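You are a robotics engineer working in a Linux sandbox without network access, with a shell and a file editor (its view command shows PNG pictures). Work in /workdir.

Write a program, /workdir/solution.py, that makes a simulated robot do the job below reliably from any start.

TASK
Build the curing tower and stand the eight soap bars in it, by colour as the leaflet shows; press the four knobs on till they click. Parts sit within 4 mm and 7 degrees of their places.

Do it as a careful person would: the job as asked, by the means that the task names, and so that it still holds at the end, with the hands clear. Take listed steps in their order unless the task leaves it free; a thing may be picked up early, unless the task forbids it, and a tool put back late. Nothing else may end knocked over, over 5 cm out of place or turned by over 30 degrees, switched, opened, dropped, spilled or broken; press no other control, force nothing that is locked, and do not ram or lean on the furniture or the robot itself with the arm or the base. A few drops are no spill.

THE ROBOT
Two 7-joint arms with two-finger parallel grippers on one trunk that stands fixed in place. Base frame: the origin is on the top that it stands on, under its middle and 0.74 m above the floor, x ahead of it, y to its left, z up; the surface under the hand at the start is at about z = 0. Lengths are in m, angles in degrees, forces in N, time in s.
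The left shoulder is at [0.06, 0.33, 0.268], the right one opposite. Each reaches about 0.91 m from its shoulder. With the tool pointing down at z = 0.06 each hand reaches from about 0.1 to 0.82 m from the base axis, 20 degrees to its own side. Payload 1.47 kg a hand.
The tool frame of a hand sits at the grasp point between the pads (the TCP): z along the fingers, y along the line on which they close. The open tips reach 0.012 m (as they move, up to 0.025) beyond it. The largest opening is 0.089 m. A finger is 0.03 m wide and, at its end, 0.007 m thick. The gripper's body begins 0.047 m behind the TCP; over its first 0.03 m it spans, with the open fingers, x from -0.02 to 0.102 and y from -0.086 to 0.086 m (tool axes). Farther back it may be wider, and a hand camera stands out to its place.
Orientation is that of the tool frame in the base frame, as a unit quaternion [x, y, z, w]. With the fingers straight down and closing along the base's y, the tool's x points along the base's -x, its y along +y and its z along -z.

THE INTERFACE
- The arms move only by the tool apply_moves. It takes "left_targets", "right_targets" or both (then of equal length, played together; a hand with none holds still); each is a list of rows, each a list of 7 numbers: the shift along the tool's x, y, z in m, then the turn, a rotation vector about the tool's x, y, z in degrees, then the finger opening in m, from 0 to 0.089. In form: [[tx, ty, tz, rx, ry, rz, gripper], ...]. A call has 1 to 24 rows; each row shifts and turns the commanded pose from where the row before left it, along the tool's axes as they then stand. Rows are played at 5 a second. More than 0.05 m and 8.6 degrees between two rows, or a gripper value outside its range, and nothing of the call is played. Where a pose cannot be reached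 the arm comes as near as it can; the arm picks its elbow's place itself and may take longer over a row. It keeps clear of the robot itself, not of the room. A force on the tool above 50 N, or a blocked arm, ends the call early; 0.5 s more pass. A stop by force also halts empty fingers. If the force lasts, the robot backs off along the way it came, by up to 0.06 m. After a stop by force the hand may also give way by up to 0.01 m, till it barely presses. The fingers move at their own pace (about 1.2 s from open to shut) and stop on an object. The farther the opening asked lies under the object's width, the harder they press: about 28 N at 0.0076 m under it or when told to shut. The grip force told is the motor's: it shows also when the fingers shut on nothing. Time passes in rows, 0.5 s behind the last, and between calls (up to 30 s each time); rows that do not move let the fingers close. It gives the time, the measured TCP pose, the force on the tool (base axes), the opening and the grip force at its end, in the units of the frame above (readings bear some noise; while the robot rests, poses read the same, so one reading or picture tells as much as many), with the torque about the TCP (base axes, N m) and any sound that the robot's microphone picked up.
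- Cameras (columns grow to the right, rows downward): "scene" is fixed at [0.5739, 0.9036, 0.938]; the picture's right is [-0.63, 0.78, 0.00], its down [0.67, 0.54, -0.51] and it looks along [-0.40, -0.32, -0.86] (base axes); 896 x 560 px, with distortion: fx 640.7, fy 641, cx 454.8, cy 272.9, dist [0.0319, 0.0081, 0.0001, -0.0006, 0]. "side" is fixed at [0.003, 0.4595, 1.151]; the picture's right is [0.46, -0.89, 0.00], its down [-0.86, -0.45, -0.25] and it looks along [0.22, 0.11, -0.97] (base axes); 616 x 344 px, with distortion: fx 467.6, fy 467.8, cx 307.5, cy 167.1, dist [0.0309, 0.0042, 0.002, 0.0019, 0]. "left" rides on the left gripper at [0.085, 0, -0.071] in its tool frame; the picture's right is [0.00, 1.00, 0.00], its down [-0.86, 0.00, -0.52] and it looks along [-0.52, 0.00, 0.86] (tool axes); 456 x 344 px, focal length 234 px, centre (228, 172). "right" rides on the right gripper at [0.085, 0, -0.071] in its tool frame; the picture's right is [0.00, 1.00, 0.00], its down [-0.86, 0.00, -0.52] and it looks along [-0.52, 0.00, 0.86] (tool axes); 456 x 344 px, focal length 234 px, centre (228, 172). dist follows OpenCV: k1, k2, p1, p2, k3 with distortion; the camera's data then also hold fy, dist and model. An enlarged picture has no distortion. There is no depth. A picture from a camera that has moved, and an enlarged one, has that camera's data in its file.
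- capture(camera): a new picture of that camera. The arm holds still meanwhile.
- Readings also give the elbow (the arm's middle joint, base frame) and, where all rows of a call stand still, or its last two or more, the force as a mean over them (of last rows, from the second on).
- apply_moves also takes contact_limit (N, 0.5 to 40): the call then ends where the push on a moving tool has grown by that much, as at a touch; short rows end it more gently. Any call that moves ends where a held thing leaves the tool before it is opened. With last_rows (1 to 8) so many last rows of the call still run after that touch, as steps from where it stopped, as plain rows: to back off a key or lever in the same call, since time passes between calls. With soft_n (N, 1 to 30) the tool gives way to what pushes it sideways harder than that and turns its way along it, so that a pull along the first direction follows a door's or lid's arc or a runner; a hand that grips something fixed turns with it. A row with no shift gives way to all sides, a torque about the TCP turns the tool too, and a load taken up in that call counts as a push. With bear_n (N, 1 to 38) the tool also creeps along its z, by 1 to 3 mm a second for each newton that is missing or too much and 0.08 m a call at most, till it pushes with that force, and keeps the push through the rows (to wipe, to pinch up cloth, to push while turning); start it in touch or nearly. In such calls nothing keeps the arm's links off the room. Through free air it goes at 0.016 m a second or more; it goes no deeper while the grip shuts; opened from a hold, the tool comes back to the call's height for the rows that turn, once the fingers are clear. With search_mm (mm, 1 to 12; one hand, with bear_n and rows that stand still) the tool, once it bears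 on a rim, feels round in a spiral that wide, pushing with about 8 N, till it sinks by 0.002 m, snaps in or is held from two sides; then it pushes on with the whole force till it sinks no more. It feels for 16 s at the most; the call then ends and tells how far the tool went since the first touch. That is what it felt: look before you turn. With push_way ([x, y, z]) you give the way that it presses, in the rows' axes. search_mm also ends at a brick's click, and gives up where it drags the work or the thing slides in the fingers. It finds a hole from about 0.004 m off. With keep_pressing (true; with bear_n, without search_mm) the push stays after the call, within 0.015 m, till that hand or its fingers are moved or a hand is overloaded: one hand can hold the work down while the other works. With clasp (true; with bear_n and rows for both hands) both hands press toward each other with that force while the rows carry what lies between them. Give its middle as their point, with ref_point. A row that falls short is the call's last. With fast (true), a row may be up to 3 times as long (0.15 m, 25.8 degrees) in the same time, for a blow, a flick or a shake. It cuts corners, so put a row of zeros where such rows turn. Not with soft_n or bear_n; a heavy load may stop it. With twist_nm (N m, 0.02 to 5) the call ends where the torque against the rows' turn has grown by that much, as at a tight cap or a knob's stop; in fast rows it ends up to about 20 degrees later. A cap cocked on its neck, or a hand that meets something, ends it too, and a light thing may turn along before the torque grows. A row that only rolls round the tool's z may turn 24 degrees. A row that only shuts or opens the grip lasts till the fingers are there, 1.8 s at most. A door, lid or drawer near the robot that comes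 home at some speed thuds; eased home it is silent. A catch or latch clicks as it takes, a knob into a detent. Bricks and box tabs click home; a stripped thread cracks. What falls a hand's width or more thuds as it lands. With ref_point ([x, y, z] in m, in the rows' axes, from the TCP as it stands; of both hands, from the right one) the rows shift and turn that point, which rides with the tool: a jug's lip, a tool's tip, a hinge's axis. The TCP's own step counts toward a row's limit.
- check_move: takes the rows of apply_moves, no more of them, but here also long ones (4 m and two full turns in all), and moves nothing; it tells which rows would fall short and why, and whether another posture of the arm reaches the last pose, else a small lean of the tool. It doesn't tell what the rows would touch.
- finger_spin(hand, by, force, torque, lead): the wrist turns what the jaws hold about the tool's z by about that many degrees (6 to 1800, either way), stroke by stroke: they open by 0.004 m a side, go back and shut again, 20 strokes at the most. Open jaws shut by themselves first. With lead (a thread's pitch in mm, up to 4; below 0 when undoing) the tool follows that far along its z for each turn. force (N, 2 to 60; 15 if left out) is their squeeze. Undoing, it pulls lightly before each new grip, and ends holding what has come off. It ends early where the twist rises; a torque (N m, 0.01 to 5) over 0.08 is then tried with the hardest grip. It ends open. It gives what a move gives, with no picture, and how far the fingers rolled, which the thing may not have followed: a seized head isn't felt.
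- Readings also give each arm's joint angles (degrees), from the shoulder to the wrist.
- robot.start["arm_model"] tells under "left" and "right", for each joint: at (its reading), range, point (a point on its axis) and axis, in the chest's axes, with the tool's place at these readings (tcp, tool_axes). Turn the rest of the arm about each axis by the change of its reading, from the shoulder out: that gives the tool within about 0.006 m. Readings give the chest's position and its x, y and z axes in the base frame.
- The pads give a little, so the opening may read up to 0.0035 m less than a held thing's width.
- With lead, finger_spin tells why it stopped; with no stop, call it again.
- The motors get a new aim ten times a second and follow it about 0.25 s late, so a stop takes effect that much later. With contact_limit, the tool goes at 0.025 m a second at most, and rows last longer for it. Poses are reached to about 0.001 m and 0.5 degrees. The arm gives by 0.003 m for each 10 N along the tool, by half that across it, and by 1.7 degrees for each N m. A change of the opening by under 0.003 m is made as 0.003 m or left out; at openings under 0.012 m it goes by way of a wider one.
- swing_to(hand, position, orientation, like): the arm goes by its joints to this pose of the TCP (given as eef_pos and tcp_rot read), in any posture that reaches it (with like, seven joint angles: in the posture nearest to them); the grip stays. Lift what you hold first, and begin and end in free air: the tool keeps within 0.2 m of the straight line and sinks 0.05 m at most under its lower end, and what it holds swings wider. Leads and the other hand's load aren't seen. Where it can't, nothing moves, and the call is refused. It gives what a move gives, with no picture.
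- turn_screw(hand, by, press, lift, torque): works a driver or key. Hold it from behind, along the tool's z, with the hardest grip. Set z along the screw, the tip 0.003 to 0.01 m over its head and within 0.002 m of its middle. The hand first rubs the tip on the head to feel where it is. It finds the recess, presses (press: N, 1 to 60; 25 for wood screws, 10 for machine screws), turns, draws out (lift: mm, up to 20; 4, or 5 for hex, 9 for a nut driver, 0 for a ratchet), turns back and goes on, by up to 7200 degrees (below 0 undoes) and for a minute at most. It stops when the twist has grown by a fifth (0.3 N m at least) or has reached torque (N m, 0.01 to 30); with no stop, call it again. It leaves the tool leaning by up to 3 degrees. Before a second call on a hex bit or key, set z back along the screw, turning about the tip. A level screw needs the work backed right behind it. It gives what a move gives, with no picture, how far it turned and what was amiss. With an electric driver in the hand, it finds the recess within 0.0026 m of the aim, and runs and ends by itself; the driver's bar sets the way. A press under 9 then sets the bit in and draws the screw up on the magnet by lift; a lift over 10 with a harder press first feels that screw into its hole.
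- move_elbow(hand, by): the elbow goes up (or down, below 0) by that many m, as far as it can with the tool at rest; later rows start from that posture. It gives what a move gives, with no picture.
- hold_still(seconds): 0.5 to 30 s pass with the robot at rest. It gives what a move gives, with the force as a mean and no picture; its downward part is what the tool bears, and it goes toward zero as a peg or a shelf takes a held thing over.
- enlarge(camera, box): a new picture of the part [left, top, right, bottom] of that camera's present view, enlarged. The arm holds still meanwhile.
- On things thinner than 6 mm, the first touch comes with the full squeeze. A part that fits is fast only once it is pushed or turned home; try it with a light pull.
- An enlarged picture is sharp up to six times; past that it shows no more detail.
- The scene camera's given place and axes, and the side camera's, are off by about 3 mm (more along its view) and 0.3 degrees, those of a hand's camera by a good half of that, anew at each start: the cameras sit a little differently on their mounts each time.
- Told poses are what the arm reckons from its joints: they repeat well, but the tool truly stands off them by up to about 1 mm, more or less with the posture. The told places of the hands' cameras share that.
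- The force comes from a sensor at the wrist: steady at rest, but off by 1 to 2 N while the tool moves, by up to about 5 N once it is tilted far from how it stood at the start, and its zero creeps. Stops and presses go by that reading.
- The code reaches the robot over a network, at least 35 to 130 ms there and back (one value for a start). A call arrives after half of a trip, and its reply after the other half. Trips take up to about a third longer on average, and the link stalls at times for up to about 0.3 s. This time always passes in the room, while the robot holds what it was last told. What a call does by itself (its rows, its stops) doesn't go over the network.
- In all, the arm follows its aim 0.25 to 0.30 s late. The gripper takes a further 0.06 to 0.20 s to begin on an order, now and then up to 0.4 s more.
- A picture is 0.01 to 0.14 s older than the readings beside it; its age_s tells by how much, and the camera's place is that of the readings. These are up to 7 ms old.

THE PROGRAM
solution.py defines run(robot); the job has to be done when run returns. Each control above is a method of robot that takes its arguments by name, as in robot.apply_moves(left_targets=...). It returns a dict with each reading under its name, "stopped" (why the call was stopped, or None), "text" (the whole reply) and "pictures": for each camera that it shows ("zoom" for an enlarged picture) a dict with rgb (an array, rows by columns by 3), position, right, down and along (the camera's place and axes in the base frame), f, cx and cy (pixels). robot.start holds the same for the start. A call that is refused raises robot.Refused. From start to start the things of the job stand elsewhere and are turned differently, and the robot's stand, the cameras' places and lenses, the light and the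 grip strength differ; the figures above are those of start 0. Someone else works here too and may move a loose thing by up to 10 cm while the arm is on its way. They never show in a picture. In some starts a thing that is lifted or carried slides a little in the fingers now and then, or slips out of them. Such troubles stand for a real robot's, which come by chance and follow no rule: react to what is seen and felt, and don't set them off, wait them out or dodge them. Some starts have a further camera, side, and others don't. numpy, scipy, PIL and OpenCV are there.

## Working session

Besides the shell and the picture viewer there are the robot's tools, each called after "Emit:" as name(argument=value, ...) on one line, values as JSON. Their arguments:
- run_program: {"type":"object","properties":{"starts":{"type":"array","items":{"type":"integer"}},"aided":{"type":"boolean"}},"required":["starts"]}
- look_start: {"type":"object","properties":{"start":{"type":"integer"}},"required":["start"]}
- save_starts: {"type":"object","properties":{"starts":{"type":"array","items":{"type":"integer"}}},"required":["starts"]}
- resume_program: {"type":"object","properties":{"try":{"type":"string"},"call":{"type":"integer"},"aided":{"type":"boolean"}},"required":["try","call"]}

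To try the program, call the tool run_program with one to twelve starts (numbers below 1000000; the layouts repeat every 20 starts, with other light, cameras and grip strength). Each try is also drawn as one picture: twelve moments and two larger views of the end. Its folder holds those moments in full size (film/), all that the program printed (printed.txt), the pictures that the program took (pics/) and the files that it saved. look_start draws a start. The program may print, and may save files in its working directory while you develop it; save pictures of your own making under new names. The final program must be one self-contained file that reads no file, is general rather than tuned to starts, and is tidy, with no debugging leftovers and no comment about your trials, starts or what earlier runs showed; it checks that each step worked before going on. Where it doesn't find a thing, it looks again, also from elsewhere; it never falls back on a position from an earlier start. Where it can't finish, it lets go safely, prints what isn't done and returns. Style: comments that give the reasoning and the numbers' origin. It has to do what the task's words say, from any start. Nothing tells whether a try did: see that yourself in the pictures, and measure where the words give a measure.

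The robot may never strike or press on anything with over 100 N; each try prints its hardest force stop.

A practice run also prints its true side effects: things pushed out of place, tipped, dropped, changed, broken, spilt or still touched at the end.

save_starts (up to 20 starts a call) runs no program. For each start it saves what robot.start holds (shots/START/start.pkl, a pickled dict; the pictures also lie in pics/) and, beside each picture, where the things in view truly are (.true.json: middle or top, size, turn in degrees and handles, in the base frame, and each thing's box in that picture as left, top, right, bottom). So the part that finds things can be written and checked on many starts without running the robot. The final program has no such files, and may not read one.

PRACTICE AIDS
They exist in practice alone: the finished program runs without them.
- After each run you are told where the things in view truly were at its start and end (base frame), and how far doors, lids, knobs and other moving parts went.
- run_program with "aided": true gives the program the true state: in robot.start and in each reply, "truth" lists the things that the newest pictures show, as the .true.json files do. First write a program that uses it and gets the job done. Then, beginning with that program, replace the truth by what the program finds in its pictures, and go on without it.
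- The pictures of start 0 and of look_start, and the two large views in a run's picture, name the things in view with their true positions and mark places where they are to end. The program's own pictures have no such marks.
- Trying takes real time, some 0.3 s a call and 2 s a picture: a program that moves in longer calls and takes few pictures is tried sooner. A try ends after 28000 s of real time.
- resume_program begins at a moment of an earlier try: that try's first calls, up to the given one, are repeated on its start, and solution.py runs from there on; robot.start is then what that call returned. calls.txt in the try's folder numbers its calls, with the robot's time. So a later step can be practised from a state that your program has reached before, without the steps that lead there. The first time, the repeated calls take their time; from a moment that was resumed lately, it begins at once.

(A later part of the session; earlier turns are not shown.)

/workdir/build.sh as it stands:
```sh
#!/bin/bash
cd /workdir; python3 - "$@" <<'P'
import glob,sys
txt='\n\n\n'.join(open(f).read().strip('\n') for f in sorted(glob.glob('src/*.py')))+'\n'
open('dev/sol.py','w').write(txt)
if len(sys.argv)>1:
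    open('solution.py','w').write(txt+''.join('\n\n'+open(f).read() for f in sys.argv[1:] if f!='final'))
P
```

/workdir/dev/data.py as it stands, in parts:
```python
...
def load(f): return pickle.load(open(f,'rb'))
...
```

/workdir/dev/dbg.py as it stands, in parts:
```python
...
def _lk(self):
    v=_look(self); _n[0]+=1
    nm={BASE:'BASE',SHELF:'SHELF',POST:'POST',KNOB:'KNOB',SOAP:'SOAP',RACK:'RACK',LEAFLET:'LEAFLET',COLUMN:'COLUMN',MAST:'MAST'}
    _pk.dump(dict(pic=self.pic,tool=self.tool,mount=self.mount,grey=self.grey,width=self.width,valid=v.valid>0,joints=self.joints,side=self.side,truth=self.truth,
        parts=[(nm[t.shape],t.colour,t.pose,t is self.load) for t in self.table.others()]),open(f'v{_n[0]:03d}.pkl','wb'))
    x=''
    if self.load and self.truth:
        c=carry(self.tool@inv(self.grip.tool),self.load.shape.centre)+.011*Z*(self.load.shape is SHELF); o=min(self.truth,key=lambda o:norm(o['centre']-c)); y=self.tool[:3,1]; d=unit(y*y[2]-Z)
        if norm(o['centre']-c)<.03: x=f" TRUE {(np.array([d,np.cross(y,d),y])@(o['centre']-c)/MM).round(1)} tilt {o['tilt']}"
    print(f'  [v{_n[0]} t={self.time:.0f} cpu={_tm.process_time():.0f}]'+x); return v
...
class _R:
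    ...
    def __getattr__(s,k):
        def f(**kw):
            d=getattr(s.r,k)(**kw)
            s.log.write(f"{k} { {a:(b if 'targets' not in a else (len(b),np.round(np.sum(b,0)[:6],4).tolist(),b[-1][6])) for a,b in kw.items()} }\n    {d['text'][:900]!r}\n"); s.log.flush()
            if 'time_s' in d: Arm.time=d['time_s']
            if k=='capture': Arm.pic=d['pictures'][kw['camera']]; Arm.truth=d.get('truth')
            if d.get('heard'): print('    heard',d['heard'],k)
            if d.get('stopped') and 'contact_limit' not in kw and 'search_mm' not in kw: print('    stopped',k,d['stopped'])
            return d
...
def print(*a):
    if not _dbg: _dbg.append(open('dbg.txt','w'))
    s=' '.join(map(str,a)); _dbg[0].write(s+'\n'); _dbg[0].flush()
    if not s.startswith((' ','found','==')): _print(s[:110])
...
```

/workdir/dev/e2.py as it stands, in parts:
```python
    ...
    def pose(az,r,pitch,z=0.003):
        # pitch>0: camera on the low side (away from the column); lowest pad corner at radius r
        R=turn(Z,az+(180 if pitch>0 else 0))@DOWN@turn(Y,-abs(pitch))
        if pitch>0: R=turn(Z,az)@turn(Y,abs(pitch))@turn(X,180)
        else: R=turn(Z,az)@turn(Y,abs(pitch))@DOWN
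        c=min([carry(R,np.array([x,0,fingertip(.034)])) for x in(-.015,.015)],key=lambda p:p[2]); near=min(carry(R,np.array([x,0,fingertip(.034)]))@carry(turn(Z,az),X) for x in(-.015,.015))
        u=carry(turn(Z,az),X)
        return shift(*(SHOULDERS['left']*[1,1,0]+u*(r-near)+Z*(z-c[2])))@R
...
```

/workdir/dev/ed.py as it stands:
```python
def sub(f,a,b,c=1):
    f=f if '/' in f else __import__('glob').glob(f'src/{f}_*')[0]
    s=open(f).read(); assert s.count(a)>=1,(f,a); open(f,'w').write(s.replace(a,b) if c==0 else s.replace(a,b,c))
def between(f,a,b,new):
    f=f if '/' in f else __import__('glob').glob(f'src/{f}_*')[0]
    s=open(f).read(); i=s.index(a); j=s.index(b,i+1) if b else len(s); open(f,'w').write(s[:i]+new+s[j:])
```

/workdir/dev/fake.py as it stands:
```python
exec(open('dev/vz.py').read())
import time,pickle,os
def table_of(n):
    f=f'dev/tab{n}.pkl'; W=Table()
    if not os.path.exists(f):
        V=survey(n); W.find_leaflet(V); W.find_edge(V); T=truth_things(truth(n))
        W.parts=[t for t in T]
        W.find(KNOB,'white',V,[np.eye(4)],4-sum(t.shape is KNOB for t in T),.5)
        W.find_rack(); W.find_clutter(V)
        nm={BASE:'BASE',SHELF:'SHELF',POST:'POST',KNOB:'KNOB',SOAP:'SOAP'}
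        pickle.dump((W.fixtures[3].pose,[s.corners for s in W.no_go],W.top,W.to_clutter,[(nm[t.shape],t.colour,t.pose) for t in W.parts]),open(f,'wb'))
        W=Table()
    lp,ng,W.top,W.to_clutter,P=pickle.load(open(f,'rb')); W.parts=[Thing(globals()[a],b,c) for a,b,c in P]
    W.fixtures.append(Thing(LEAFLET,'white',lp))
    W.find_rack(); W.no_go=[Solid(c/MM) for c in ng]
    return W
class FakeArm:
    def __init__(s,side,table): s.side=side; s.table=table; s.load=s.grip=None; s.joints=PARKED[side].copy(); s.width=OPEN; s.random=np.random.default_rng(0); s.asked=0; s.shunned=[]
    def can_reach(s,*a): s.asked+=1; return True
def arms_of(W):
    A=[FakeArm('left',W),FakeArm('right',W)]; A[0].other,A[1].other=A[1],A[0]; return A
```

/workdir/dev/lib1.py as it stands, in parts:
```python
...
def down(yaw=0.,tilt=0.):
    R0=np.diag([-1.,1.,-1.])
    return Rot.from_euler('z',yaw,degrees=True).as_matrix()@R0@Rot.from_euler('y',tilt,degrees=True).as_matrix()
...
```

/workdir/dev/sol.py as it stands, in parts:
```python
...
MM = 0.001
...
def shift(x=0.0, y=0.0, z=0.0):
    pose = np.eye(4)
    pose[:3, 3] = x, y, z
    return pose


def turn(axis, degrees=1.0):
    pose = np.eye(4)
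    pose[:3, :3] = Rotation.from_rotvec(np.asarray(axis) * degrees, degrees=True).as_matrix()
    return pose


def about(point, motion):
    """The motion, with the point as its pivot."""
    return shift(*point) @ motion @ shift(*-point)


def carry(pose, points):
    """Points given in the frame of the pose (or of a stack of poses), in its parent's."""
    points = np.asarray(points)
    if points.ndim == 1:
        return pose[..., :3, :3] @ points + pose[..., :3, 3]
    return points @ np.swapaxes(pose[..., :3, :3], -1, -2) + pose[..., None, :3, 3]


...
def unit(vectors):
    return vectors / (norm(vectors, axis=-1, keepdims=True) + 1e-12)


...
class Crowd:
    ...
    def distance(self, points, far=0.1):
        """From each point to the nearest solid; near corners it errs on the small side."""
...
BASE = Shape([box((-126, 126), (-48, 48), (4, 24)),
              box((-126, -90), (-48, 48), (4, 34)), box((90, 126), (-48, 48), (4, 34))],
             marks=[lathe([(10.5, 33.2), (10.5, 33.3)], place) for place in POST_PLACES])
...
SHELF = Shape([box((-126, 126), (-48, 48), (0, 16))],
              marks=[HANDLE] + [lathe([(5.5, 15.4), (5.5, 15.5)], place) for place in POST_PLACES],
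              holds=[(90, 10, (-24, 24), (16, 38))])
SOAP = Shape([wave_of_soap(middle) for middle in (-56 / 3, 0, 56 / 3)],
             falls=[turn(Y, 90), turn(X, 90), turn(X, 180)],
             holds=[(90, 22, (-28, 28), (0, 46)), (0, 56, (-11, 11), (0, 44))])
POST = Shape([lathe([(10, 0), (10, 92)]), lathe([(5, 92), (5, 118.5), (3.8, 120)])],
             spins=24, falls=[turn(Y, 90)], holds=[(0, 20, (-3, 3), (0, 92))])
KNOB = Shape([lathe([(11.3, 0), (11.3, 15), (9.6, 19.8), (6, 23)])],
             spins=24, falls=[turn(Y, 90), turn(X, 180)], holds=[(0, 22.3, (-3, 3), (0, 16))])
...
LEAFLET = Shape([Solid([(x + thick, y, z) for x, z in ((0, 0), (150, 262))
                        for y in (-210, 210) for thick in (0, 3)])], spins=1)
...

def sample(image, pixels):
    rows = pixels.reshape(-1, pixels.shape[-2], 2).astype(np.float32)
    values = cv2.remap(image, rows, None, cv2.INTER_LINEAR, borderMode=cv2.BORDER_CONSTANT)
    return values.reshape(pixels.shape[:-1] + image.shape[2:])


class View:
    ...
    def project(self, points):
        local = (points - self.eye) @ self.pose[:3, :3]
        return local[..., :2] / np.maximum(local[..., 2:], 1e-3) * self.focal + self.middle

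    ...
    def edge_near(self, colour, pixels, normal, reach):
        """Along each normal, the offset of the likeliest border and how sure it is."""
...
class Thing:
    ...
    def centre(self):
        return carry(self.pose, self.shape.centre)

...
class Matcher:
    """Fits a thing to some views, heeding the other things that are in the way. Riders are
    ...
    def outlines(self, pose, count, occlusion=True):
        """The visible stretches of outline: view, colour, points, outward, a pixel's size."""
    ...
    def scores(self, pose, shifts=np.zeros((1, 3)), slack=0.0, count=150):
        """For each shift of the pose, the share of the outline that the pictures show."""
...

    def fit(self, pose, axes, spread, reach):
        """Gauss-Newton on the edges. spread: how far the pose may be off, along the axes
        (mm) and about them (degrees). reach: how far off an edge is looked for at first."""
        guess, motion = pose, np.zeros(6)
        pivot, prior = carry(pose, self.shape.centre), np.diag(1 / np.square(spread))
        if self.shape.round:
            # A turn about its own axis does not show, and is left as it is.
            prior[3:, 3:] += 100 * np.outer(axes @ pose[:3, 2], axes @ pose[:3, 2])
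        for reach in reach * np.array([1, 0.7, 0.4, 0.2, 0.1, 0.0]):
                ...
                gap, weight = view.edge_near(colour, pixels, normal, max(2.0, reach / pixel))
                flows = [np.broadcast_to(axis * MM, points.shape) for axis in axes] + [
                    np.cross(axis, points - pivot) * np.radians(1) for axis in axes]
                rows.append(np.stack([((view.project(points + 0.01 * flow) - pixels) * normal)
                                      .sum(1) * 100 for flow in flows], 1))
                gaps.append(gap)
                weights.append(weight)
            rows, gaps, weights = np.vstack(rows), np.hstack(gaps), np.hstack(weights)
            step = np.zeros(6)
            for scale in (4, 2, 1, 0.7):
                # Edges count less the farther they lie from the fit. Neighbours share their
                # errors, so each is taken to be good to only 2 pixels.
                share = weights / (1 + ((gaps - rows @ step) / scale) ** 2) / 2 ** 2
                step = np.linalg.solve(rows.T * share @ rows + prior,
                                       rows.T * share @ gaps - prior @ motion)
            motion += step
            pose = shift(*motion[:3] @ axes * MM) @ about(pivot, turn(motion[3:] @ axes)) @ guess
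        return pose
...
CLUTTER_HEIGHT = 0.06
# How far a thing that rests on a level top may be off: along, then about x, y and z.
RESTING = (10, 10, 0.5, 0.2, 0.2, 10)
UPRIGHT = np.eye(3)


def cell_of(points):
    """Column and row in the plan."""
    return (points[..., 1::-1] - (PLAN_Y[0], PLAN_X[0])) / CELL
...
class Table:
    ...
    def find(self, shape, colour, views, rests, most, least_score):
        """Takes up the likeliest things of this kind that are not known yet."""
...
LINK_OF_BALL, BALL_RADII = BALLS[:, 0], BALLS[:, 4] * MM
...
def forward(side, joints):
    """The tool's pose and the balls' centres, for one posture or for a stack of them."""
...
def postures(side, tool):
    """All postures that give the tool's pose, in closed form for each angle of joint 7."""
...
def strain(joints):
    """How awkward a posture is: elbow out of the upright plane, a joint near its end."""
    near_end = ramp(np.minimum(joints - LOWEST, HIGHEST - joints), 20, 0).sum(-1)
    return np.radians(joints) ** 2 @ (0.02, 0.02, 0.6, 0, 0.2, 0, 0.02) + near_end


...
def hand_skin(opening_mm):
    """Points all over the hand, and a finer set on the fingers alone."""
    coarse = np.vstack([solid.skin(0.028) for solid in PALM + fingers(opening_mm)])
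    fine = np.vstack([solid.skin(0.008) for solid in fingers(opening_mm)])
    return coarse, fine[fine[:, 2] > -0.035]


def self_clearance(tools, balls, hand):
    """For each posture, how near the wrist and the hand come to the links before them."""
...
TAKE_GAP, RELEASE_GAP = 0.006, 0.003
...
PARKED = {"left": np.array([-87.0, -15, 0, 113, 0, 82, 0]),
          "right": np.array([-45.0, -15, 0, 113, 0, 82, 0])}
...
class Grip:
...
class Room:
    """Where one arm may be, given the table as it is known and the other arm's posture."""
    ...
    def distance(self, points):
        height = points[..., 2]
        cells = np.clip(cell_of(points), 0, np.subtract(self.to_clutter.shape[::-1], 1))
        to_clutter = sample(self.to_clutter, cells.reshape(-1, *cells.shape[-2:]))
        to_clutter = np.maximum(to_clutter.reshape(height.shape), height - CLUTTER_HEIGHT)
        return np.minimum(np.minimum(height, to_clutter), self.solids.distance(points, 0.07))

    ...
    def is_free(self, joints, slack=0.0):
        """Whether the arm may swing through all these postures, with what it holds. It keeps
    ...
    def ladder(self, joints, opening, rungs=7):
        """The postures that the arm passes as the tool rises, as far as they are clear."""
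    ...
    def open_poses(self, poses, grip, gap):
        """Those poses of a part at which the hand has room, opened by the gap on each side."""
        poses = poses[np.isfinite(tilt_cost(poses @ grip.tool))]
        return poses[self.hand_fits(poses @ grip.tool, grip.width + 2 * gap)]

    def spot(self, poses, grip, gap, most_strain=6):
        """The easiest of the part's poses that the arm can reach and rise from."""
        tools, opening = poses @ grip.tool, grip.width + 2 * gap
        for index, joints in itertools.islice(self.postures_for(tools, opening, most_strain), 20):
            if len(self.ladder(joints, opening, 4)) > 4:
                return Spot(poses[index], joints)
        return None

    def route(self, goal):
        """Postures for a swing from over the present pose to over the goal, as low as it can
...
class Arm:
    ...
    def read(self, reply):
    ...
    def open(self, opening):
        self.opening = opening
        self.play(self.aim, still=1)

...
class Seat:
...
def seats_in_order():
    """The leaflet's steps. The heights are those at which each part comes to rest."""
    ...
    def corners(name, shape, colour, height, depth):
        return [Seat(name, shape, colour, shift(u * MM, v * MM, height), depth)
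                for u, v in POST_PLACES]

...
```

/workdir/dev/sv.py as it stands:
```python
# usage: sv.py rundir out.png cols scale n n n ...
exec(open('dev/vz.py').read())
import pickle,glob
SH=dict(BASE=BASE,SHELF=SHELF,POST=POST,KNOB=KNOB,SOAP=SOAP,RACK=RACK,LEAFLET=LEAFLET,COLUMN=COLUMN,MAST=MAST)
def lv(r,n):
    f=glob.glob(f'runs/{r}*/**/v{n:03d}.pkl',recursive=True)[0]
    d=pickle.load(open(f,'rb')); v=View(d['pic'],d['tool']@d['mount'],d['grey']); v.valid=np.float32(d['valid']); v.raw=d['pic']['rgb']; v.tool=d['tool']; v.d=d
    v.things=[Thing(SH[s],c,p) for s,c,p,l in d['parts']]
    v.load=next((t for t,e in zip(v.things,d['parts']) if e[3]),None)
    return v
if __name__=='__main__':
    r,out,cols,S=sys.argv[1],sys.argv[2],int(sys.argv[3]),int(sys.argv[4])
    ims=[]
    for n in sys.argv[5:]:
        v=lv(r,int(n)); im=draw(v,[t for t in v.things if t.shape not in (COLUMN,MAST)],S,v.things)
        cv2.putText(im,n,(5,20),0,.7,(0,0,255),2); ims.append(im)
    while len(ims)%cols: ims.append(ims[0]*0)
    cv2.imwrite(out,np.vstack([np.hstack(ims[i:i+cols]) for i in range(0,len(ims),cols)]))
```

Emit:
run_program(starts=[41,42,43,44], aided=true)

```text
start 41: the program ran to its end; ended at 471 s after 290 calls; force stops 0; side effects: tw knob3 is still touched; picture: runs/018_start41/film.png
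truly, at the start (base frame, m): tower base middle [0.213, 0.293, 0.017], turned -92.0 degrees; slatted shelf middle [0.375, 0.29, 0.019], turned 106.0 degrees; tower post middle [0.21, 0.114, 0.066], turned -82.0 degrees; tower post middle [0.217, 0.062, 0.066], turned -82.0 degrees; tower post middle [0.224, 0.011, 0.066], turned -82.0 degrees; tower post middle [0.231, -0.041, 0.066], turned -82.0 degrees; purple soap bar middle [0.003, 0.429, 0.024], turned 44.0 degrees; green soap bar middle [0.364, 0.49, 0.024], turned -72.0 degrees; green soap bar middle [0.061, 0.516, 0.024], turned 137.0 degrees; purple soap bar middle [0.321, 0.558, 0.024], turned -56.0 degrees; yellow soap bar middle [0.198, 0.49, 0.024], turned -83.0 degrees; pink soap bar middle [0.372, 0.638, 0.024], turned 66.0 degrees; pink soap bar middle [0.17, 0.549, 0.024], turned -73.0 degrees; yellow soap bar middle [0.279, 0.461, 0.024], turned -94.0 degrees; post knob middle [0.417, 0.117, 0.012], turned 23.0 degrees; post knob middle [0.295, -0.048, 0.012], turned 150.0 degrees
truly, at the end (base frame, m): tower base middle [0.213, 0.293, 0.017], turned -92.0 degrees; slatted shelf middle [0.213, 0.293, 0.123], turned 88.0 degrees; tower post middle [0.239, 0.184, 0.072], turned -55.0 degrees; tower post middle [0.178, 0.186, 0.072], turned -32.0 degrees; tower post middle [0.247, 0.4, 0.072], turned -9.0 degrees; tower post middle [0.185, 0.402, 0.072], turned -25.0 degrees; purple soap bar middle [0.215, 0.359, 0.041], turned -92.0 degrees; green soap bar middle [0.212, 0.269, 0.041], turned 88.0 degrees; green soap bar middle [0.213, 0.317, 0.041], turned 87.0 degrees; purple soap bar middle [0.21, 0.227, 0.041], turned 88.0 degrees; yellow soap bar middle [0.198, 0.49, 0.024], turned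 -83.0 degrees; pink soap bar middle [0.372, 0.638, 0.024], turned 66.0 degrees; pink soap bar middle [0.17, 0.549, 0.024], turned -73.0 degrees; yellow soap bar middle [0.279, 0.461, 0.024], turned -94.0 degrees; post knob middle [0.417, 0.117, 0.012], turned 23.0 degrees; post knob middle [0.295, -0.048, 0.012], turned 150.0 degrees
knob: seen from close by, there is no room for the hand
knob: there is no way to set the part down
knob: there is no way to set the part down
knob: there is no way to set the part down
knob: there is no way to set the part down
knob: there is no way to set the part down
knob: there is no way to set the part down
knob: there is no way to set the part down
Not done: knob, knob, knob, knob, yellow bar, pink bar, pink bar, yellow bar
time 471 looks 48 cpu 60

start 42: the program ran to its end; ended at 836 s after 520 calls; force stops 0; side effects: none; picture: runs/018_start42/film.png
truly, at the start (base frame, m): tower base middle [0.203, 0.412, 0.017], turned -93.0 degrees; slatted shelf middle [0.369, 0.382, 0.019], turned -98.0 degrees; tower post middle [0.25, 0.213, 0.066], turned -83.0 degrees; tower post middle [0.257, 0.162, 0.066], turned -83.0 degrees; tower post middle [0.263, 0.11, 0.066], turned -83.0 degrees; tower post middle [0.269, 0.058, 0.066], turned -83.0 degrees; purple soap bar middle [0.081, 0.511, 0.024], turned 31.0 degrees; green soap bar middle [0.377, 0.618, 0.024], turned -109.0 degrees; green soap bar middle [0.213, 0.693, 0.024], turned -173.0 degrees; purple soap bar middle [0.298, 0.623, 0.024], turned -95.0 degrees; yellow soap bar middle [0.085, 0.612, 0.024], turned -79.0 degrees; pink soap bar middle [0.371, 0.712, 0.024], turned -65.0 degrees; pink soap bar middle [0.14, 0.692, 0.024],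 turned 98.0 degrees; yellow soap bar middle [0.201, 0.601, 0.024], turned 55.0 degrees; post knob middle [0.159, 0.114, 0.012], turned 142.0 degrees; post knob middle [0.075, 0.185, 0.012], turned -177.0 degrees
truly, at the end (base frame, m): tower base middle [0.203, 0.412, 0.017], turned -93.0 degrees; slatted shelf middle [0.203, 0.412, 0.123], turned -92.0 degrees; tower post middle [0.23, 0.302, 0.072], turned -55.0 degrees; tower post middle [0.167, 0.306, 0.072], turned -56.0 degrees; tower post middle [0.239, 0.518, 0.072], turned 5.0 degrees; tower post middle [0.177, 0.521, 0.072], turned 25.0 degrees; purple soap bar middle [0.2, 0.346, 0.041], turned -92.0 degrees; green soap bar middle [0.202, 0.388, 0.041], turned 88.0 degrees; green soap bar middle [0.204, 0.436, 0.041], turned -92.0 degrees; purple soap bar middle [0.206, 0.478, 0.041], turned -92.0 degrees; yellow soap bar middle [0.201, 0.347, 0.137], turned -93.0 degrees; pink soap bar middle [0.204, 0.436, 0.137], turned -92.0 degrees; pink soap bar middle [0.202, 0.388, 0.137], turned 87.0 degrees; yellow soap bar middle [0.206, 0.479, 0.137], turned -92.0 degrees; post knob middle [0.167, 0.306, 0.132], turned -174.0 degrees; post knob middle [0.177, 0.522, 0.132], turned -60.0 degrees
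purple bar: the part did not go in
The tower is complete.
time 836 looks 77 cpu 120

start 43: the program ran to its end; ended at 198 s after 124 calls; force stops 0; side effects: tw bar3 is still touched; picture: runs/018_start43/film.png
truly, at the start (base frame, m): tower base middle [0.224, 0.396, 0.017], turned 84.0 degrees; slatted shelf middle [0.385, 0.509, 0.019], turned 89.0 degrees; tower post middle [0.201, 0.209, 0.066], turned -96.0 degrees; tower post middle [0.195, 0.157, 0.066], turned -96.0 degrees; tower post middle [0.19, 0.105, 0.066], turned -96.0 degrees; tower post middle [0.184, 0.054, 0.066], turned -96.0 degrees; purple soap bar middle [0.02, 0.497, 0.024], turned -121.0 degrees; green soap bar middle [0.2, 0.681, 0.024], turned -101.0 degrees; green soap bar middle [0.179, 0.748, 0.024], turned 3.0 degrees; purple soap bar middle [0.319, 0.668, 0.024], turned -88.0 degrees; yellow soap bar middle [0.102, 0.565, 0.024], turned -99.0 degrees; pink soap bar middle [0.29, 0.73, 0.024], turned -55.0 degrees; pink soap bar middle [0.131, 0.667, 0.024], turned -1.0 degrees; yellow soap bar middle [0.258, 0.58, 0.024], turned -121.0 degrees; post knob middle [0.259, 0.223, 0.012], turned 54.0 degrees; post knob middle [0.321, 0.297, 0.012], turned 2.0 degrees
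truly, at the end (base frame, m): tower base middle [0.224, 0.396, 0.017], turned 84.0 degrees; slatted shelf middle [0.385, 0.509, 0.019], turned 89.0 degrees; tower post middle [0.201, 0.209, 0.066], turned -96.0 degrees; tower post middle [0.195, 0.157, 0.066], turned -96.0 degrees; tower post middle [0.19, 0.105, 0.066], turned -96.0 degrees; tower post middle [0.184, 0.054, 0.066], turned -96.0 degrees; purple soap bar middle [0.216, 0.33, 0.041], turned 84.0 degrees; green soap bar middle [0.22, 0.372, 0.041], turned 84.0 degrees; green soap bar middle [0.227, 0.42, 0.041], turned 84.0 degrees; purple soap bar middle [0.319, 0.668, 0.074], turned -88.0 degrees; yellow soap bar middle [0.102, 0.565, 0.024], turned -99.0 degrees; pink soap bar middle [0.29, 0.73, 0.024], turned -55.0 degrees; pink soap bar middle [0.131, 0.667, 0.024], turned -1.0 degrees; yellow soap bar middle [0.258, 0.58, 0.024], turned -121.0 degrees; post knob middle [0.259, 0.223, 0.012], turned 54.0 degrees; post knob middle [0.321, 0.297, 0.012], turned 2.0 degrees
purple bar: there is no free way
purple bar: there is no free way
purple bar: there is no free way
purple bar: there is no free way
purple bar: there is no free way
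purple bar: there is no free way
purple bar: there is no free way
purple bar: there is no free way
Not done: purple bar, post, post, post, post, shelf, knob, knob, knob, knob, yellow bar, pink bar, pink bar, y
time 198 looks 20 cpu 35

start 44: the program ran to its end; ended at 674 s after 379 calls; force stops 0; side effects: tw knob3 is still touched; picture: runs/018_start44/film.png
truly, at the start (base frame, m): tower base middle [0.243, 0.391, 0.017], turned -93.0 degrees; slatted shelf middle [0.403, 0.537, 0.019], turned 94.0 degrees; tower post middle [0.288, 0.189, 0.066], turned -118.0 degrees; tower post middle [0.264, 0.144, 0.066], turned -118.0 degrees; tower post middle [0.239, 0.098, 0.066], turned -118.0 degrees; tower post middle [0.215, 0.052, 0.066], turned -118.0 degrees; purple soap bar middle [0.13, 0.526, 0.024], turned -150.0 degrees; green soap bar middle [0.208, 0.577, 0.024], turned -94.0 degrees; green soap bar middle [0.047, 0.724, 0.024], turned -112.0 degrees; purple soap bar middle [0.297, 0.638, 0.024], turned -79.0 degrees; yellow soap bar middle [0.087, 0.612, 0.024], turned -109.0 degrees; pink soap bar middle [0.258, 0.704, 0.024], turned -78.0 degrees; pink soap bar middle [0.178, 0.652, 0.024], turned 67.0 degrees; yellow soap bar middle [0.302, 0.555, 0.024], turned -89.0 degrees; post knob middle [0.106, 0.421, 0.012], turned -73.0 degrees; post knob middle [0.102, 0.207, 0.012], turned 177.0 degrees
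truly, at the end (base frame, m): tower base middle [0.243, 0.392, 0.017], turned -93.0 degrees; slatted shelf middle [0.243, 0.392, 0.123], turned 87.0 degrees; tower post middle [0.269, 0.283, 0.072], turned -89.0 degrees; tower post middle [0.207, 0.286, 0.072], turned -60.0 degrees; tower post middle [0.278, 0.498, 0.072], turned -106.0 degrees; tower post middle [0.217, 0.501, 0.072], turned -13.0 degrees; purple soap bar middle [0.239, 0.327, 0.041], turned 87.0 degrees; green soap bar middle [0.242, 0.368, 0.041], turned 87.0 degrees; green soap bar middle [0.243, 0.417, 0.041], turned -92.0 degrees; purple soap bar middle [0.245, 0.458, 0.041], turned -93.0 degrees; yellow soap bar middle [0.087, 0.612, 0.024], turned -109.0 degrees; pink soap bar middle [0.258, 0.704, 0.024], turned -78.0 degrees; pink soap bar middle [0.178, 0.652, 0.024], turned 67.0 degrees; yellow soap bar middle [0.302, 0.555, 0.024], turned -89.0 degrees; post knob middle [0.106, 0.421, 0.012], turned -73.0 degrees; post knob middle [0.102, 0.207, 0.012], turned 177.0 degrees
purple bar: the part slipped out of the fingers
green bar: the part slipped out of the fingers
green bar: the part did not go in
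green bar: the part did not go in
knob: seen from close by, there is no room for the hand
knob: there is no way to set the part down
knob: there is no way to set the part down
knob: there is no way to set the part down
knob: there is no way to set the part down
knob: there is no way to set the part down
knob: there is no way to set the part down
knob: there is no way to set the part down
Not done: knob, knob, knob, knob, yellow bar, pink bar, pink bar, yellow bar
time 674 looks 62 cpu 117
```

```bash
cd /workdir; cat > dev/pp.sh <<'E'
#!/bin/bash
# brief view of a run's prints
f=$(ls -d runs/$1*)/dbg.txt; [ -f $f ] || f=$(ls -d runs/$1*)/printed.txt
grep -v 'review\|^$' $f | sed 's/  */ /g; s/\[ /[/g; s/ \]/]/g; s/ cpu=[0-9]*//; s/score //; s/shift //; s/; the commanded.*//; s/\[v\([0-9]*\) t=[0-9]*\]/v\1/; s/turn /t/; s/ tilt 0//; s/-0\. /0 /g; s/-0\.\]/0]/g; s/width 0.0/w/' | awk '{ if ($0 ~ /^ /) printf "%s |", $0; else printf "\n%s", $0 }' | cut -c1-${2:-700}
E
dev/pp.sh 018_start41 | tail -10 | head -3; echo; dev/pp.sh 018_start42 | grep -A1 -B1 'did not go'; echo;  dev/pp.sh 018_start43 | grep -B1 -m1 'free way'; echo; dev/pp.sh 018_start44 1000 | grep -v '^== post\|^found' | head -14; dev/pp.sh 018_start44 | grep ^found | tail -2
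```

```text
knob: seen from close by, there is no room for the hand
knob: there is no way to set the part down
knob: there is no way to set the part down

== purple bar [0.066 0.] take left at [0.298 0.625 0.024] w22 tool [0. 0. 48.] | v22 | v23 TRUE [-1.9 0.3 0.5] | load 1.38 [-0.8 -0.2 0] t-0.1 | tower 0.86 [-0.5 -0.8 -0.1] t0.02 | v24 TRUE [-0.9 0.4 -0.1] | load 1.33 [0 0. 0.1] t-0.0 | tower 0.86 [-0.3 -1. 0.2] t0.03 | touch at [0. 0.3 4.8] | SEARCH True to [1.4 -0.4 4.8] |
purple bar: the part did not go in v25 TRUE [4. 0.6 0.3] | load 1.46 [4.4 -0.1 0] t-0.0 | tower 0.86 [0.5 0.8 -0.1] t0.00 | v26 TRUE [-1. 0.1 -0.5] | load 1.36 [0. 0 0.] t-0.0 | tower 0.85 [-0.3 -0.6 0.2] t-0.00 | touch at [-0.2 0.1 0.2] | v27 | tower 0.92 [0.6 1.6 -0.1] t-0.09 | seated 0.83 0.85 off [0.3 -0.1 -0.6] [0.3 0.1 0.2] |
== post [-0.108 -0.031] take left at [0.25 0.214 0.066] w2 tool [-2. 0. 94.] tilt 8 | v28 | v29 TRUE [-0.5 -0.3 0.4] | load 1.55 [0.5 -0.5 0.] t-0.2 | tower 0.81 [-0.9 -0.1 0.] t0.13 | v30 TRUE [-1. 0.4 0.3] | load 1.40 [0.1 -0.2 0.] t0.6 | tower 0.79 [0. -0.3 0.1] t0.29 | touch at [-0.1 -0.4 20.4] | SEARCH True to [0.6 -1.2 0.3] | v31 | tower 0.77 [0.1 -0.4 0.1] t-0.52 | seated 0.65 0.71 off [0.2 0.3 -0.3] [-0.3 0. 0] |

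== purple bar [0.066 0.] take left at [0.319 0.669 0.024] w22 tool [0. 0. 48.] | v20 |
purple bar: there is no free way

 v1 | v2 | v3 | v4 | v5 | v6 |
== purple bar [-0.066 0.] take left at [0.13 0.527 0.024] w22 tool [0. 7. 51.] tilt 15 | v7 | stopped apply_moves stopped in row 1 (left hand): the held thing left the tool |
purple bar: the part slipped out of the fingers v8 | v9 | v10 |
== green bar [-0.024 0.] take left at [0.208 0.578 0.024] w22 tool [0. 7. 51.] tilt 15 | v15 | v16 TRUE [-0.3 -0.1 0.1] | load 1.36 [0.3 -0.7 0.1] t-0.2 | tower 0.86 [0. -0.4 -0.2] t0.14 | v17 TRUE [-0.9 -0.3 -0.4] | load 1.26 [0.2 -0.2 0.] t0.2 | tower 0.93 [-0.1 -0.1 -0.3] t-0.04 | touch at [0.6 0.4 0] | v18 | tower 0.74 [-0.1 0.7 0.] t-0.09 | seated 0.60 0.66 off [0.2 0.1 -0.7] [0.1 0.1 0] |
== green bar [0.024 0.] take left at [0.046 0.724 0.024] w22 tool [0. 0. 48.] | v19 | stopped swing_to stopped (left hand): the held thing left the tool |
green bar: the part slipped out of the fingers v20 | v21 |
green bar: the part did not go in v25 TRUE [2. 0.1 0.2] tilt 179 | load 1.11 [-0.1 -0.1 0] t0.1 | tower 0.87 [-0.6 0.8 -0.1] t0.14 | v26 TRUE [2.1 0.4 -0.6] tilt 178 | load 1.18 [-0.2 -0.1 0] t-0.4 | tower 0.79 [0. -0.4 -0.1] t-0.08 | touch at [0 0 4.1] | SEARCH False to [0.9 0.9 3.9] | MISS [1. -6.1 -1.9] |
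green bar: the part did not go in v27 TRUE [2.4 2. 0.] tilt 179 | load 1.48 [-0.4 1. 0.] t0.6 | v28 | take left at [0.377 0.32 0.024] w22 tool [0. 0. 51.] | v29 | v30 TRUE [-0.3 1.7 0.3] tilt 180 | load 1.32 [-0.1 -0.5 0.] t-0.2 | tower 0.89 [-0.5 1. -0.1] t-0.17 | v31 TRUE [0.1 2.2 0.2] tilt 180 | load 1.50 [-1.7 0 0.] t-0.2 | tower 0.85 [-0.3 0.1 0.2] t-0.06 | touch at [-0.3 -0.2 4.5] | SEARCH True to [-2.2 0.5 2.8] | v32 | tower 0.88 [1.2 -0.5 0.] t0.05 | seated 0.81 0.83 off [0.4 -0.1 0.6] [-0.9 0.1 0.2] |
== purple bar [0.066 0.] take left at [0.297 0.639 0.024] w22 tool [0. 0. 48.] | v33 | v34 TRUE [-0.3 -0.1 -0.1] | load 1.41 [0.3 -0.7 0] t-0.1 | tower 0.82 [-0.6 0.5 -0.1] t0.08 | v35 TRUE [-0.5 0.9 0.3] | load 1.33 [0.1 -0.1 0.] t-0.1 | tower 0.78 [-1. -0.2 0.1] t0.02 | touch at [0.2 0.5 0.4] | v36 | tower 0.87 [1.6 0.3 -0.2] t-0.03 | seated 0.86 0.87 off [0.2 0.3 -0.4] [-0.5 0. 0.1] |
== shelf [0. 0.] take left at [0.402 0.538 0.008] w1 tool [0. 0. 44.] | v56 | v57 TRUE [-0.5 0.8 -0.1] | load 1.49 [-0.2 0.2 0] t0.2 | tower 0.76 [0.4 0.8 0.1] t-0.05 | v58 TRUE [-0.7 0.4 -0.2] | load 1.48 [0 0.1 0] t0.0 | tower 0.78 [0. 0. 0.1] t-0.01 | touch at [0.9 -0.1 0.7] | v59 | tower 0.84 [0.2 -0.2 0.3] t0.01 | seated 0.87 0.87 off [-0.1 -0.5 0.2] [-0.1 -0.1 0] |
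== knob [-0.108 -0.031] take left at [0.418 0.229 0.011] w223 tool [0. 0. 27.] | v60 | v61 | load 1.02 [-0.5 0.2 -0.1] t0.1 | tower 0.72 [0.4 1.3 0] t0.02 | v62 | load 1.12 [-1.2 0.7 0.] t0.3 | tower 0.69 [-0.2 0. -0.1] t-0.04 |
knob: seen from close by, there is no room for the hand
knob: there is no way to set the part down
knob: there is no way to set the part down
found purple [0.123 0.536 0.024] up 1.0 0.62 take left at [0.123 0.536 0.024] w22 tool [0. 7. 51.] tilt 15 | v11 | v12 TRUE [0. -0.1 -0.2] | load 1.35 [0.6 -0.2 0.1] t0.1 | tower 0.93 [-0.1 -0.9 -0.4] t-0.09 | v13 TRUE [-1.2 0.4 0.] | load 1.29 [0.1 -0.1 0.] t0.1 | tower 0.91 [-0.3 0.9 -0.1] t-0.10 | touch at [0 0.8 -0.6] | v14 | tower 0.85 [0.2 -0.1 -0.1] t-0.10 | seated 0.81 0.82 off [-0.3 -0.6 -0.3] [-0.2 -0.1 0.] |
found green [0.053 0.685 0.011] up 0.0 0.87 take left at [0.053 0.685 0.011] w56 tool [15. 0. 34.] tilt 30 | v22 | v23 TRUE [2.1 0.8 0.1] tilt 180 | load 1.15 [0.1 0.5 0.] t0.9 | tower 0.92 [0. -0.4 0] t0.05 | v24 TRUE [2.2 0.5 0.4] tilt 179 | load 1.15 [0 -0.1 0.] t-0.1 | tower 0.80 [-0.1 -0.5 -0.1] t0.01 | touch at [0.2 0.2 3.5] | SEARCH False to [0.2 0.4 3.3] | MISS [0.2 -6.7 -2.1] |
```

```bash
cd /workdir; export OMP_NUM_THREADS=1; python3 - <<'P'
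exec(open('dev/ed.py').read())
sub('dev/dbg.py',"{d['text'][:900]!r}","{d['text'][:600]!r} {d.get('stopped')} {d['text'][d['text'].find('first touch'):][:50]!r}")
sub('dev/dbg.py',"joints=self.joints,","joints=self.joints,other=self.other.joints,no_go=[s.corners for s in self.table.no_go],top=self.table.top,to_clutter=self.table.to_clutter.astype(np.float16),grip=self.grip and (self.grip.tool,self.grip.width),")
P
grep -h -A3 search_mm runs/018_start44/log.txt | cut -c1-330 | head -8;  dev/pp.sh 018_start41 | grep -m1 '^== knob'
cat > /tmp/x.py <<'E'
import sys; sys.argv=['x']; __name__='x'
exec(open('dev/sv.py').read()); exec(open('dev/fake.py').read())
v=lv('018_start43',20); W=table_of(23); print([s.corners.min(0) for s in W.no_go]); W.parts=[t for t in v.things if t.shape in (BASE,SHELF,SOAP,POST,KNOB)]
print(v.d['joints'],v.tool[:3,3],[t.pose[:3,3] for t in v.things if t.shape is LEAFLET])
A=arms_of(W); a=A[0]; a.joints=v.d['joints']; a.width=.022; p=min(W.parts,key=lambda t:norm(t.centre-(.319,.669,.024))); a.load=p; a.grip=Grip(inv(p.pose)@shift(z=-.05)@v.tool,.022)
R=Room(a,PARKED['right']); L=R.ladder(a.joints,.022); print(len(L),[R.is_free(j[None]) for j in L])
base=[t for t in W.parts if t.shape is BASE][0]; G=base.pose@seats_in_order()[3].place@SOAP.spins; R8=Room(a,care=.8); s=R8.spot(R8.open_poses(G,a.grip,RELEASE_GAP),a.grip,RELEASE_GAP); print(s.joints,strain(s.joints)); L=R.ladder(s.joints,.022); print(len(L),[R.is_free(j[None]) for j in L])
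print(R.route(s.joints))
E
python3 /tmp/x.py; grep -c . runs/018_start43/log.txt; tail -4 runs/018_start43/log.txt | cut -c1-500
```

```text
apply_moves {'left_targets': (3, [0.0, 0.0, 0.0, -0.0, -0.0, -0.0], 0.0), 'bear_n': 6, 'push_way': [-0.8578918363693282, -0.002788454518086292, 0.5138227531087568], 'search_mm': 5}
    "time_s: 272.6\nleft_eef_pos: [0.2449, 0.4302, 0.0542]\nleft_tcp_rot: [-0.601, 0.626, -0.341, -0.362]\nleft_wrist_force: [-4.6, 9.2, 4.5]\nleft_mean force: [-0.29, -0.09, 4.44]\nleft_wrist_torque: [0.24, 0.14, 0.16]\nleft_grip_width: 0.0562\nleft_grip_force: 27.2\nleft_joint angles: [-105.1, 23.3, 46.3, 143.6, 13.1, 72.8, -1
apply_moves {'left_targets': (2, [0.019, 0.0002, -0.0111, 0.0, 0.0, -0.0], 0.0)}
    "time_s: 273.6\nleft_eef_pos: [0.2451, 0.4235, 0.0741]\nleft_tcp_rot: [-0.597, 0.627, -0.344, -0.364]\nleft_wrist_force: [0.1, -0.6, -0.1]\nleft_wrist_torque: [0.17, 0.07, 0.02]\nleft_grip_width: 0.0562\nleft_grip_force: 27.2\nleft_joint angles: [-106.6, 18.6, 48.7, 144.5, 16.1, 76.5, -156.9]\nleft_elbow: [0.062, 0.4622, 0.5
--
apply_moves {'left_targets': (3, [-0.0, 0.0, 0.0, -0.0, 0.0, 0.0], 0.0), 'bear_n': 6, 'push_way': [-0.860456180935495, 0.001008576905990266, 0.5095234474119196], 'search_mm': 5}
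    "time_s: 305.9\nleft_eef_pos: [0.245, 0.4309, 0.0542]\nleft_tcp_rot: [-0.599, 0.63, -0.342, -0.356]\nleft_wrist_force: [-6.3, 9.3, 4.8]\nleft_mean force: [0.48, -0.04, 5.15]\nleft_wrist_torque: [0.29, 0.31, -0.13]\nleft_grip_width: 0.0562\nleft_grip_force: 27.2\nleft_joint angles: [-101.5, 21.6, 42.9, 143.6, 14.9, 73.1, -157
apply_moves {'left_targets': (2, [0.0189, -0.0001, -0.0113, -0.0, 0.0, 0.0], 0.0)}
== knob [-0.108 -0.031] take left at [0.085 0.102 0.011] w223 tool [0. 0. 27.] | v46 | v47 | load 1.13 [-1.4 0.9 0] t0.4 | tower 0.80 [0.4 0.7 0] t0.00 | v48 | load 1.24 [-0.5 0.5 0.] t0.2 | tower 0.77 [-0.2 0. 0] t0.10 |
[array([ 0.48, -0.9 ,  0.  ]), array([ 0.49, -0.9 ,  0.  ]), array([0.15, 0.85, 0.  ]), array([0.44, 0.9 , 0.  ])]
[-50.2   3.7  -2.3 136.2   0.2  40.3 -50.5] [0.32 0.67 0.1 ] [array([0.49, 0.4 , 0.  ])]
1 [np.False_]
[-24.44 -37.07 -19.21 177.99 -18.3   38.88 -32.  ] 0.9553836950780172
8 [np.False_, np.False_, np.False_, np.True_, np.True_, np.True_, np.True_, np.True_]
None
248
apply_moves {'left_targets': (2, [-0.0, 0.0, -0.0, -0.0, -0.0, 0.0], 0.0)}
    "time_s: 196.3\nleft_eef_pos: [0.3192, 0.6685, 0.0477]\nleft_tcp_rot: [1.0, 0.02, -0.001, 0.001]\nleft_wrist_force: [-0.2, -0.5, -0.4]\nleft_mean force: [0.06, -0.36, 0.01]\nleft_wrist_torque: [0.04, 0.0, 0.0]\nleft_grip_width: 0.022\nleft_grip_force: 27.7\nleft_joint angles: [-56.1, 10.7, 3.4, 137.7, -1.2, 31.7, -49.4]\nleft_elbow: [0.1221, 0.4159, 0.5461]\nright_eef_pos: [0.3436, -0.6119, 0.3465]\nright_tcp_rot: [0.924, -0.382, 0.0, -0.001]\nright_wrist_force: [0.2, -0.1, 0.2]\nright_mean 
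apply_moves {'left_targets': (3, [0.0, -0.0, -0.0502, -0.0, -0.0, 0.0], 0.0)}
    "time_s: 197.5\nleft_eef_pos: [0.3192, 0.6686, 0.0981]\nleft_tcp_rot: [1.0, 0.02, -0.001, 0.001]\nleft_wrist_force: [0.3, 0.0, -0.8]\nleft_wrist_torque: [0.0, 0.06, 0.0]\nleft_grip_width: 0.022\nleft_grip_force: 27.7\nleft_joint angles: [-55.8, 3.7, 3.3, 136.2, -0.3, 40.3, -50.0]\nleft_elbow: [0.1017, 0.387, 0.5572]\nright_eef_pos: [0.3436, -0.6119, 0.3465]\nright_tcp_rot: [0.924, -0.382, 0.0, -0.001]\nright_wrist_force: [0.1, 0.0, 0.3]\nright_wrist_torque: [0.01, 0.01, 0.0]\nright_grip_widt
```

```bash
cd /workdir; export OMP_NUM_THREADS=1; cat >> /tmp/x.py <<'E'
j=a.joints
for k in range(5):
    o=postures('left',shift(z=k*.03)@forward('left',a.joints)[0]); o=o[np.argsort(norm(o-j,axis=1))[:3]]; print(o.round(0).tolist()); j=o[0]
    tools,balls=forward('left',o); hand=hand_skin(22)[0]; outer=LINK_OF_BALL>=2
    print(self_clearance(tools,balls,hand).round(3),(R.distance(balls[:,outer])-BALL_RADII[outer]).min(1).round(3))
for r,n,lay in(('018_start41',48,21),('018_start44',62,24)):
    v=lv(r,n); W=table_of(lay); W.parts=[t for t in v.things if t.shape in (BASE,SHELF,SOAP,POST,KNOB)]; A=arms_of(W); a=A[0]; a.load=v.load
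    g=inv(v.load.pose)@v.tool; print(g[:3,3],v.load.pose[:3,3])
    T=shift(z=.12-v.load.pose[2,3])@v.tool; R=Room(a); c,f=hand_skin(28); print(R.distance(carry(T[None],f)).min(),R.distance(carry(T[None],c[c[:,2]<-.035])).min(),R.columns.distance(carry(T[None],c)).min(),carry(T,f)[:,2].min())
E
python3 /tmp/x.py | tail -14
```

```text
[[-57.0, 4.0, 4.0, 136.0, -0.0, 40.0, -50.0], [-31.0, 4.0, -21.0, 136.0, 2.0, 40.0, -52.0], [-81.0, 4.0, 29.0, 136.0, -3.0, 40.0, -48.0]]
[0.16 0.16 0.15] [0.02 0.02 0.02]
[[-117.0, 0.0, 64.0, 135.0, -0.0, 45.0, -50.0], [-138.0, 2.0, 86.0, 135.0, -3.0, 46.0, -48.0], [-140.0, 4.0, 88.0, 135.0, -6.0, 46.0, -46.0]]
[0.13 0.12 0.12] [0.02 0.02 0.02]
[[-116.0, -6.0, 63.0, 132.0, 7.0, 51.0, -56.0], [-123.0, -8.0, 69.0, 132.0, 10.0, 51.0, -58.0], [-105.0, -5.0, 52.0, 132.0, 5.0, 51.0, -54.0]]
[0.13 0.13 0.14] [0.02 0.02 0.02]
[[-117.0, -12.0, 62.0, 130.0, 12.0, 57.0, -60.0], [-110.0, -10.0, 56.0, 130.0, 10.0, 56.0, -58.0], [-121.0, -14.0, 66.0, 129.0, 15.0, 57.0, -62.0]]
[0.14 0.14 0.14] [0.02 0.02 0.02]
[[-116.0, -15.0, 59.0, 126.0, 14.0, 62.0, -62.0], [-120.0, -17.0, 63.0, 126.0, 17.0, 63.0, -64.0], [-110.0, -13.0, 55.0, 126.0, 12.0, 62.0, -60.0]]
[0.15 0.15 0.15] [0.02 0.02 0.02]
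[0.   0.   0.03] [0.24 0.18 0.15]
0.0012135207653045654 0.05067111551761627 0.1 0.12067277720612136
[0.   0.   0.03] [0.27 0.28 0.14]
0.0029129013419151306 0.0505126416683197 0.1 0.12172332514729856
```

```bash
cd /workdir; export OMP_NUM_THREADS=1; python3 - <<'P'
exec(open('dev/ed.py').read())
between('d',"    def fit(self, pose","            step = np.zeros(6)\n",'''    def edges(self, pose, reach):
        """The borders found within reach of the outline: view, points, the normals in the
        picture, how many pixels along them the borders lie, and how sure each is."""
        for view, colour, points, outward, pixel in self.outlines(pose, 200):
            pixels = view.project(points)
            along = view.project(points + 1e-4 * np.cross(outward, unit(points - view.eye)))
            normal = unit((along - pixels)[:, ::-1] * (1, -1))
            normal *= np.sign((normal * (view.project(points + 1e-4 * outward) - pixels))
                              .sum(1, keepdims=True))
            yield view, points, normal, *view.edge_near(colour, pixels, normal, max(2.0, reach / pixel))

    def snugness(self, pose):
        """Like the score, but fine enough to tell a bar's wavy top from its flat foot."""
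        return np.mean(np.hstack([[0]] + [sure * np.exp(-gap ** 2) for *_, gap, sure in self.edges(pose, 0)]))

    def right_way(self, pose):
        """The pose, or else the same turned end for end. Parts seldom land upside down."""
        flipped = self.fit(pose @ about(self.shape.centre, turn(X, 180)), UPRIGHT, RESTING, 0.004)
        return max(pose, flipped, key=lambda pose: self.snugness(pose) + 0.01 * pose[2, 2])

    def fit(self, pose, axes, spread, reach):
        """Gauss-Newton on the edges. spread: how far the pose may be off, along the axes
        (mm) and about them (degrees). reach: how far off an edge is looked for at first."""
        guess, motion = pose, np.zeros(6)
        pivot, prior = carry(pose, self.shape.centre), np.diag(1 / np.square(spread))
        if self.shape.round:
            # A turn about its own axis does not show, and is left as it is.
            prior[3:, 3:] += 100 * np.outer(axes @ pose[:3, 2], axes @ pose[:3, 2])
        for reach in reach * np.array([1, 0.7, 0.4, 0.2, 0.1, 0.0]):
            rows, gaps, weights = [np.zeros((0, 6))], [[]], [[]]
            for view, points, normal, gap, weight in self.edges(pose, reach):
                flows = np.array([np.broadcast_to(axis * MM, points.shape) for axis in axes]
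                                 + [np.cross(axis, points - pivot) * np.radians(1) for axis in axes])
                rows.append(((view.project(points + 0.01 * flows) - view.project(points))
                             * normal).sum(2).T * 100)
                gaps.append(gap)
                weights.append(weight)
            rows, gaps, weights = np.vstack(rows), np.hstack(gaps), np.hstack(weights)
''')
sub('e',"""# How far a thing that rests on a level top may be off: along, then about x, y and z.
RESTING = (10, 10, 0.5, 0.2, 0.2, 10)
UPRIGHT = np.eye(3)
""","")
sub('d',"\n\ndef sample(","""
# How far a thing that rests on a level top may be off: along, then about x, y and z.
RESTING = (10, 10, 0.5, 0.2, 0.2, 10)
UPRIGHT = np.eye(3)


def sample(""")
P
./build.sh dev/dbg.py; cat > /tmp/x.py <<'E'
import sys; sys.argv=['x']; __name__='x'
exec(open('dev/sv.py').read())
def test(r,ns,c,col,k=None):
    V=[lv(r,n) for n in ns]; T=lv(r,k or ns[-1]).things; p=min([t for t in T if t.colour==col],key=lambda t:norm(t.centre[:2]-c)); M=Matcher(p,V,[t for t in T if t is not p])
    sp=RESTING; a=M.fit(p.pose,UPRIGHT,sp,.004); b=M.fit(a@about(p.shape.centre,turn(X,180)),UPRIGHT,sp,.004)
    print(r,ns,col,f'up {a[2,2]:.0f} score {M.scores(a)[0]:.2f} {M.scores(b)[0]:.2f} snug {M.snugness(a):.3f} {M.snugness(b):.3f}')
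r='018_start44'
print('model wrong way:'); test(r,[20,21],(.053,.685),'green',22); test(r,[22],(.053,.685),'green'); test(r,[28],(.377,.32),'green'); test(r,[29],(.377,.32),'green'); test(r,[32],(.242,.42),'green')
print('model right:')
test(r,[8,9,10],(.123,.536),'purple',11); test(r,[11],(.123,.536),'purple'); test(r,[15],(.208,.578),'green');test(r,[19],(.046,.724),'green'); test(r,[14],(.239,.327),'purple'); test(r,[18],(.242,.368),'green'); test(r,[36],(.245,.458),'purple')
test('017_start22',[14,15],(.385,.616),'green',19); test('017_start22',[21],(.38,.114),'green')
for n in (46,): test('018_start41',[n],(.085,.102),'white')
test(r,[60],(.418,.229),'white')
E
python3 /tmp/x.py; python3 dev/sv.py 018_start44 /tmp/a.png 3 1 20 21 22 24 28 32
```

```text
model wrong way:
018_start44 [20, 21] green up 0 score 0.86 0.92 snug 0.402 0.531
018_start44 [22] green up 0 score 0.75 0.97 snug 0.377 0.534
018_start44 [28] green up 1 score 0.70 0.77 snug 0.321 0.393
018_start44 [29] green up 1 score 0.80 0.83 snug 0.387 0.442
018_start44 [32] green up 1 score 0.85 0.80 snug 0.587 0.609
model right:
018_start44 [8, 9, 10] purple up 1 score 0.61 0.65 snug 0.406 0.306
018_start44 [11] purple up 1 score 0.74 0.70 snug 0.422 0.360
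018_start44 [15] green up 1 score 0.82 0.76 snug 0.518 0.424
018_start44 [19] green up 1 score 0.95 0.80 snug 0.637 0.495
018_start44 [14] purple up 1 score 0.82 0.64 snug 0.580 0.466
018_start44 [18] green up 1 score 0.63 0.49 snug 0.434 0.339
018_start44 [36] purple up 1 score 0.87 0.74 snug 0.635 0.432
017_start22 [14, 15] green up -1 score 0.92 0.95 snug 0.495 0.589
017_start22 [21] green up 0 score 0.66 0.83 snug 0.281 0.514
018_start41 [46] white up 1 score 0.70 0.68 snug 0.431 0.514
018_start44 [60] white up 1 score 0.76 0.77 snug 0.449 0.616
```

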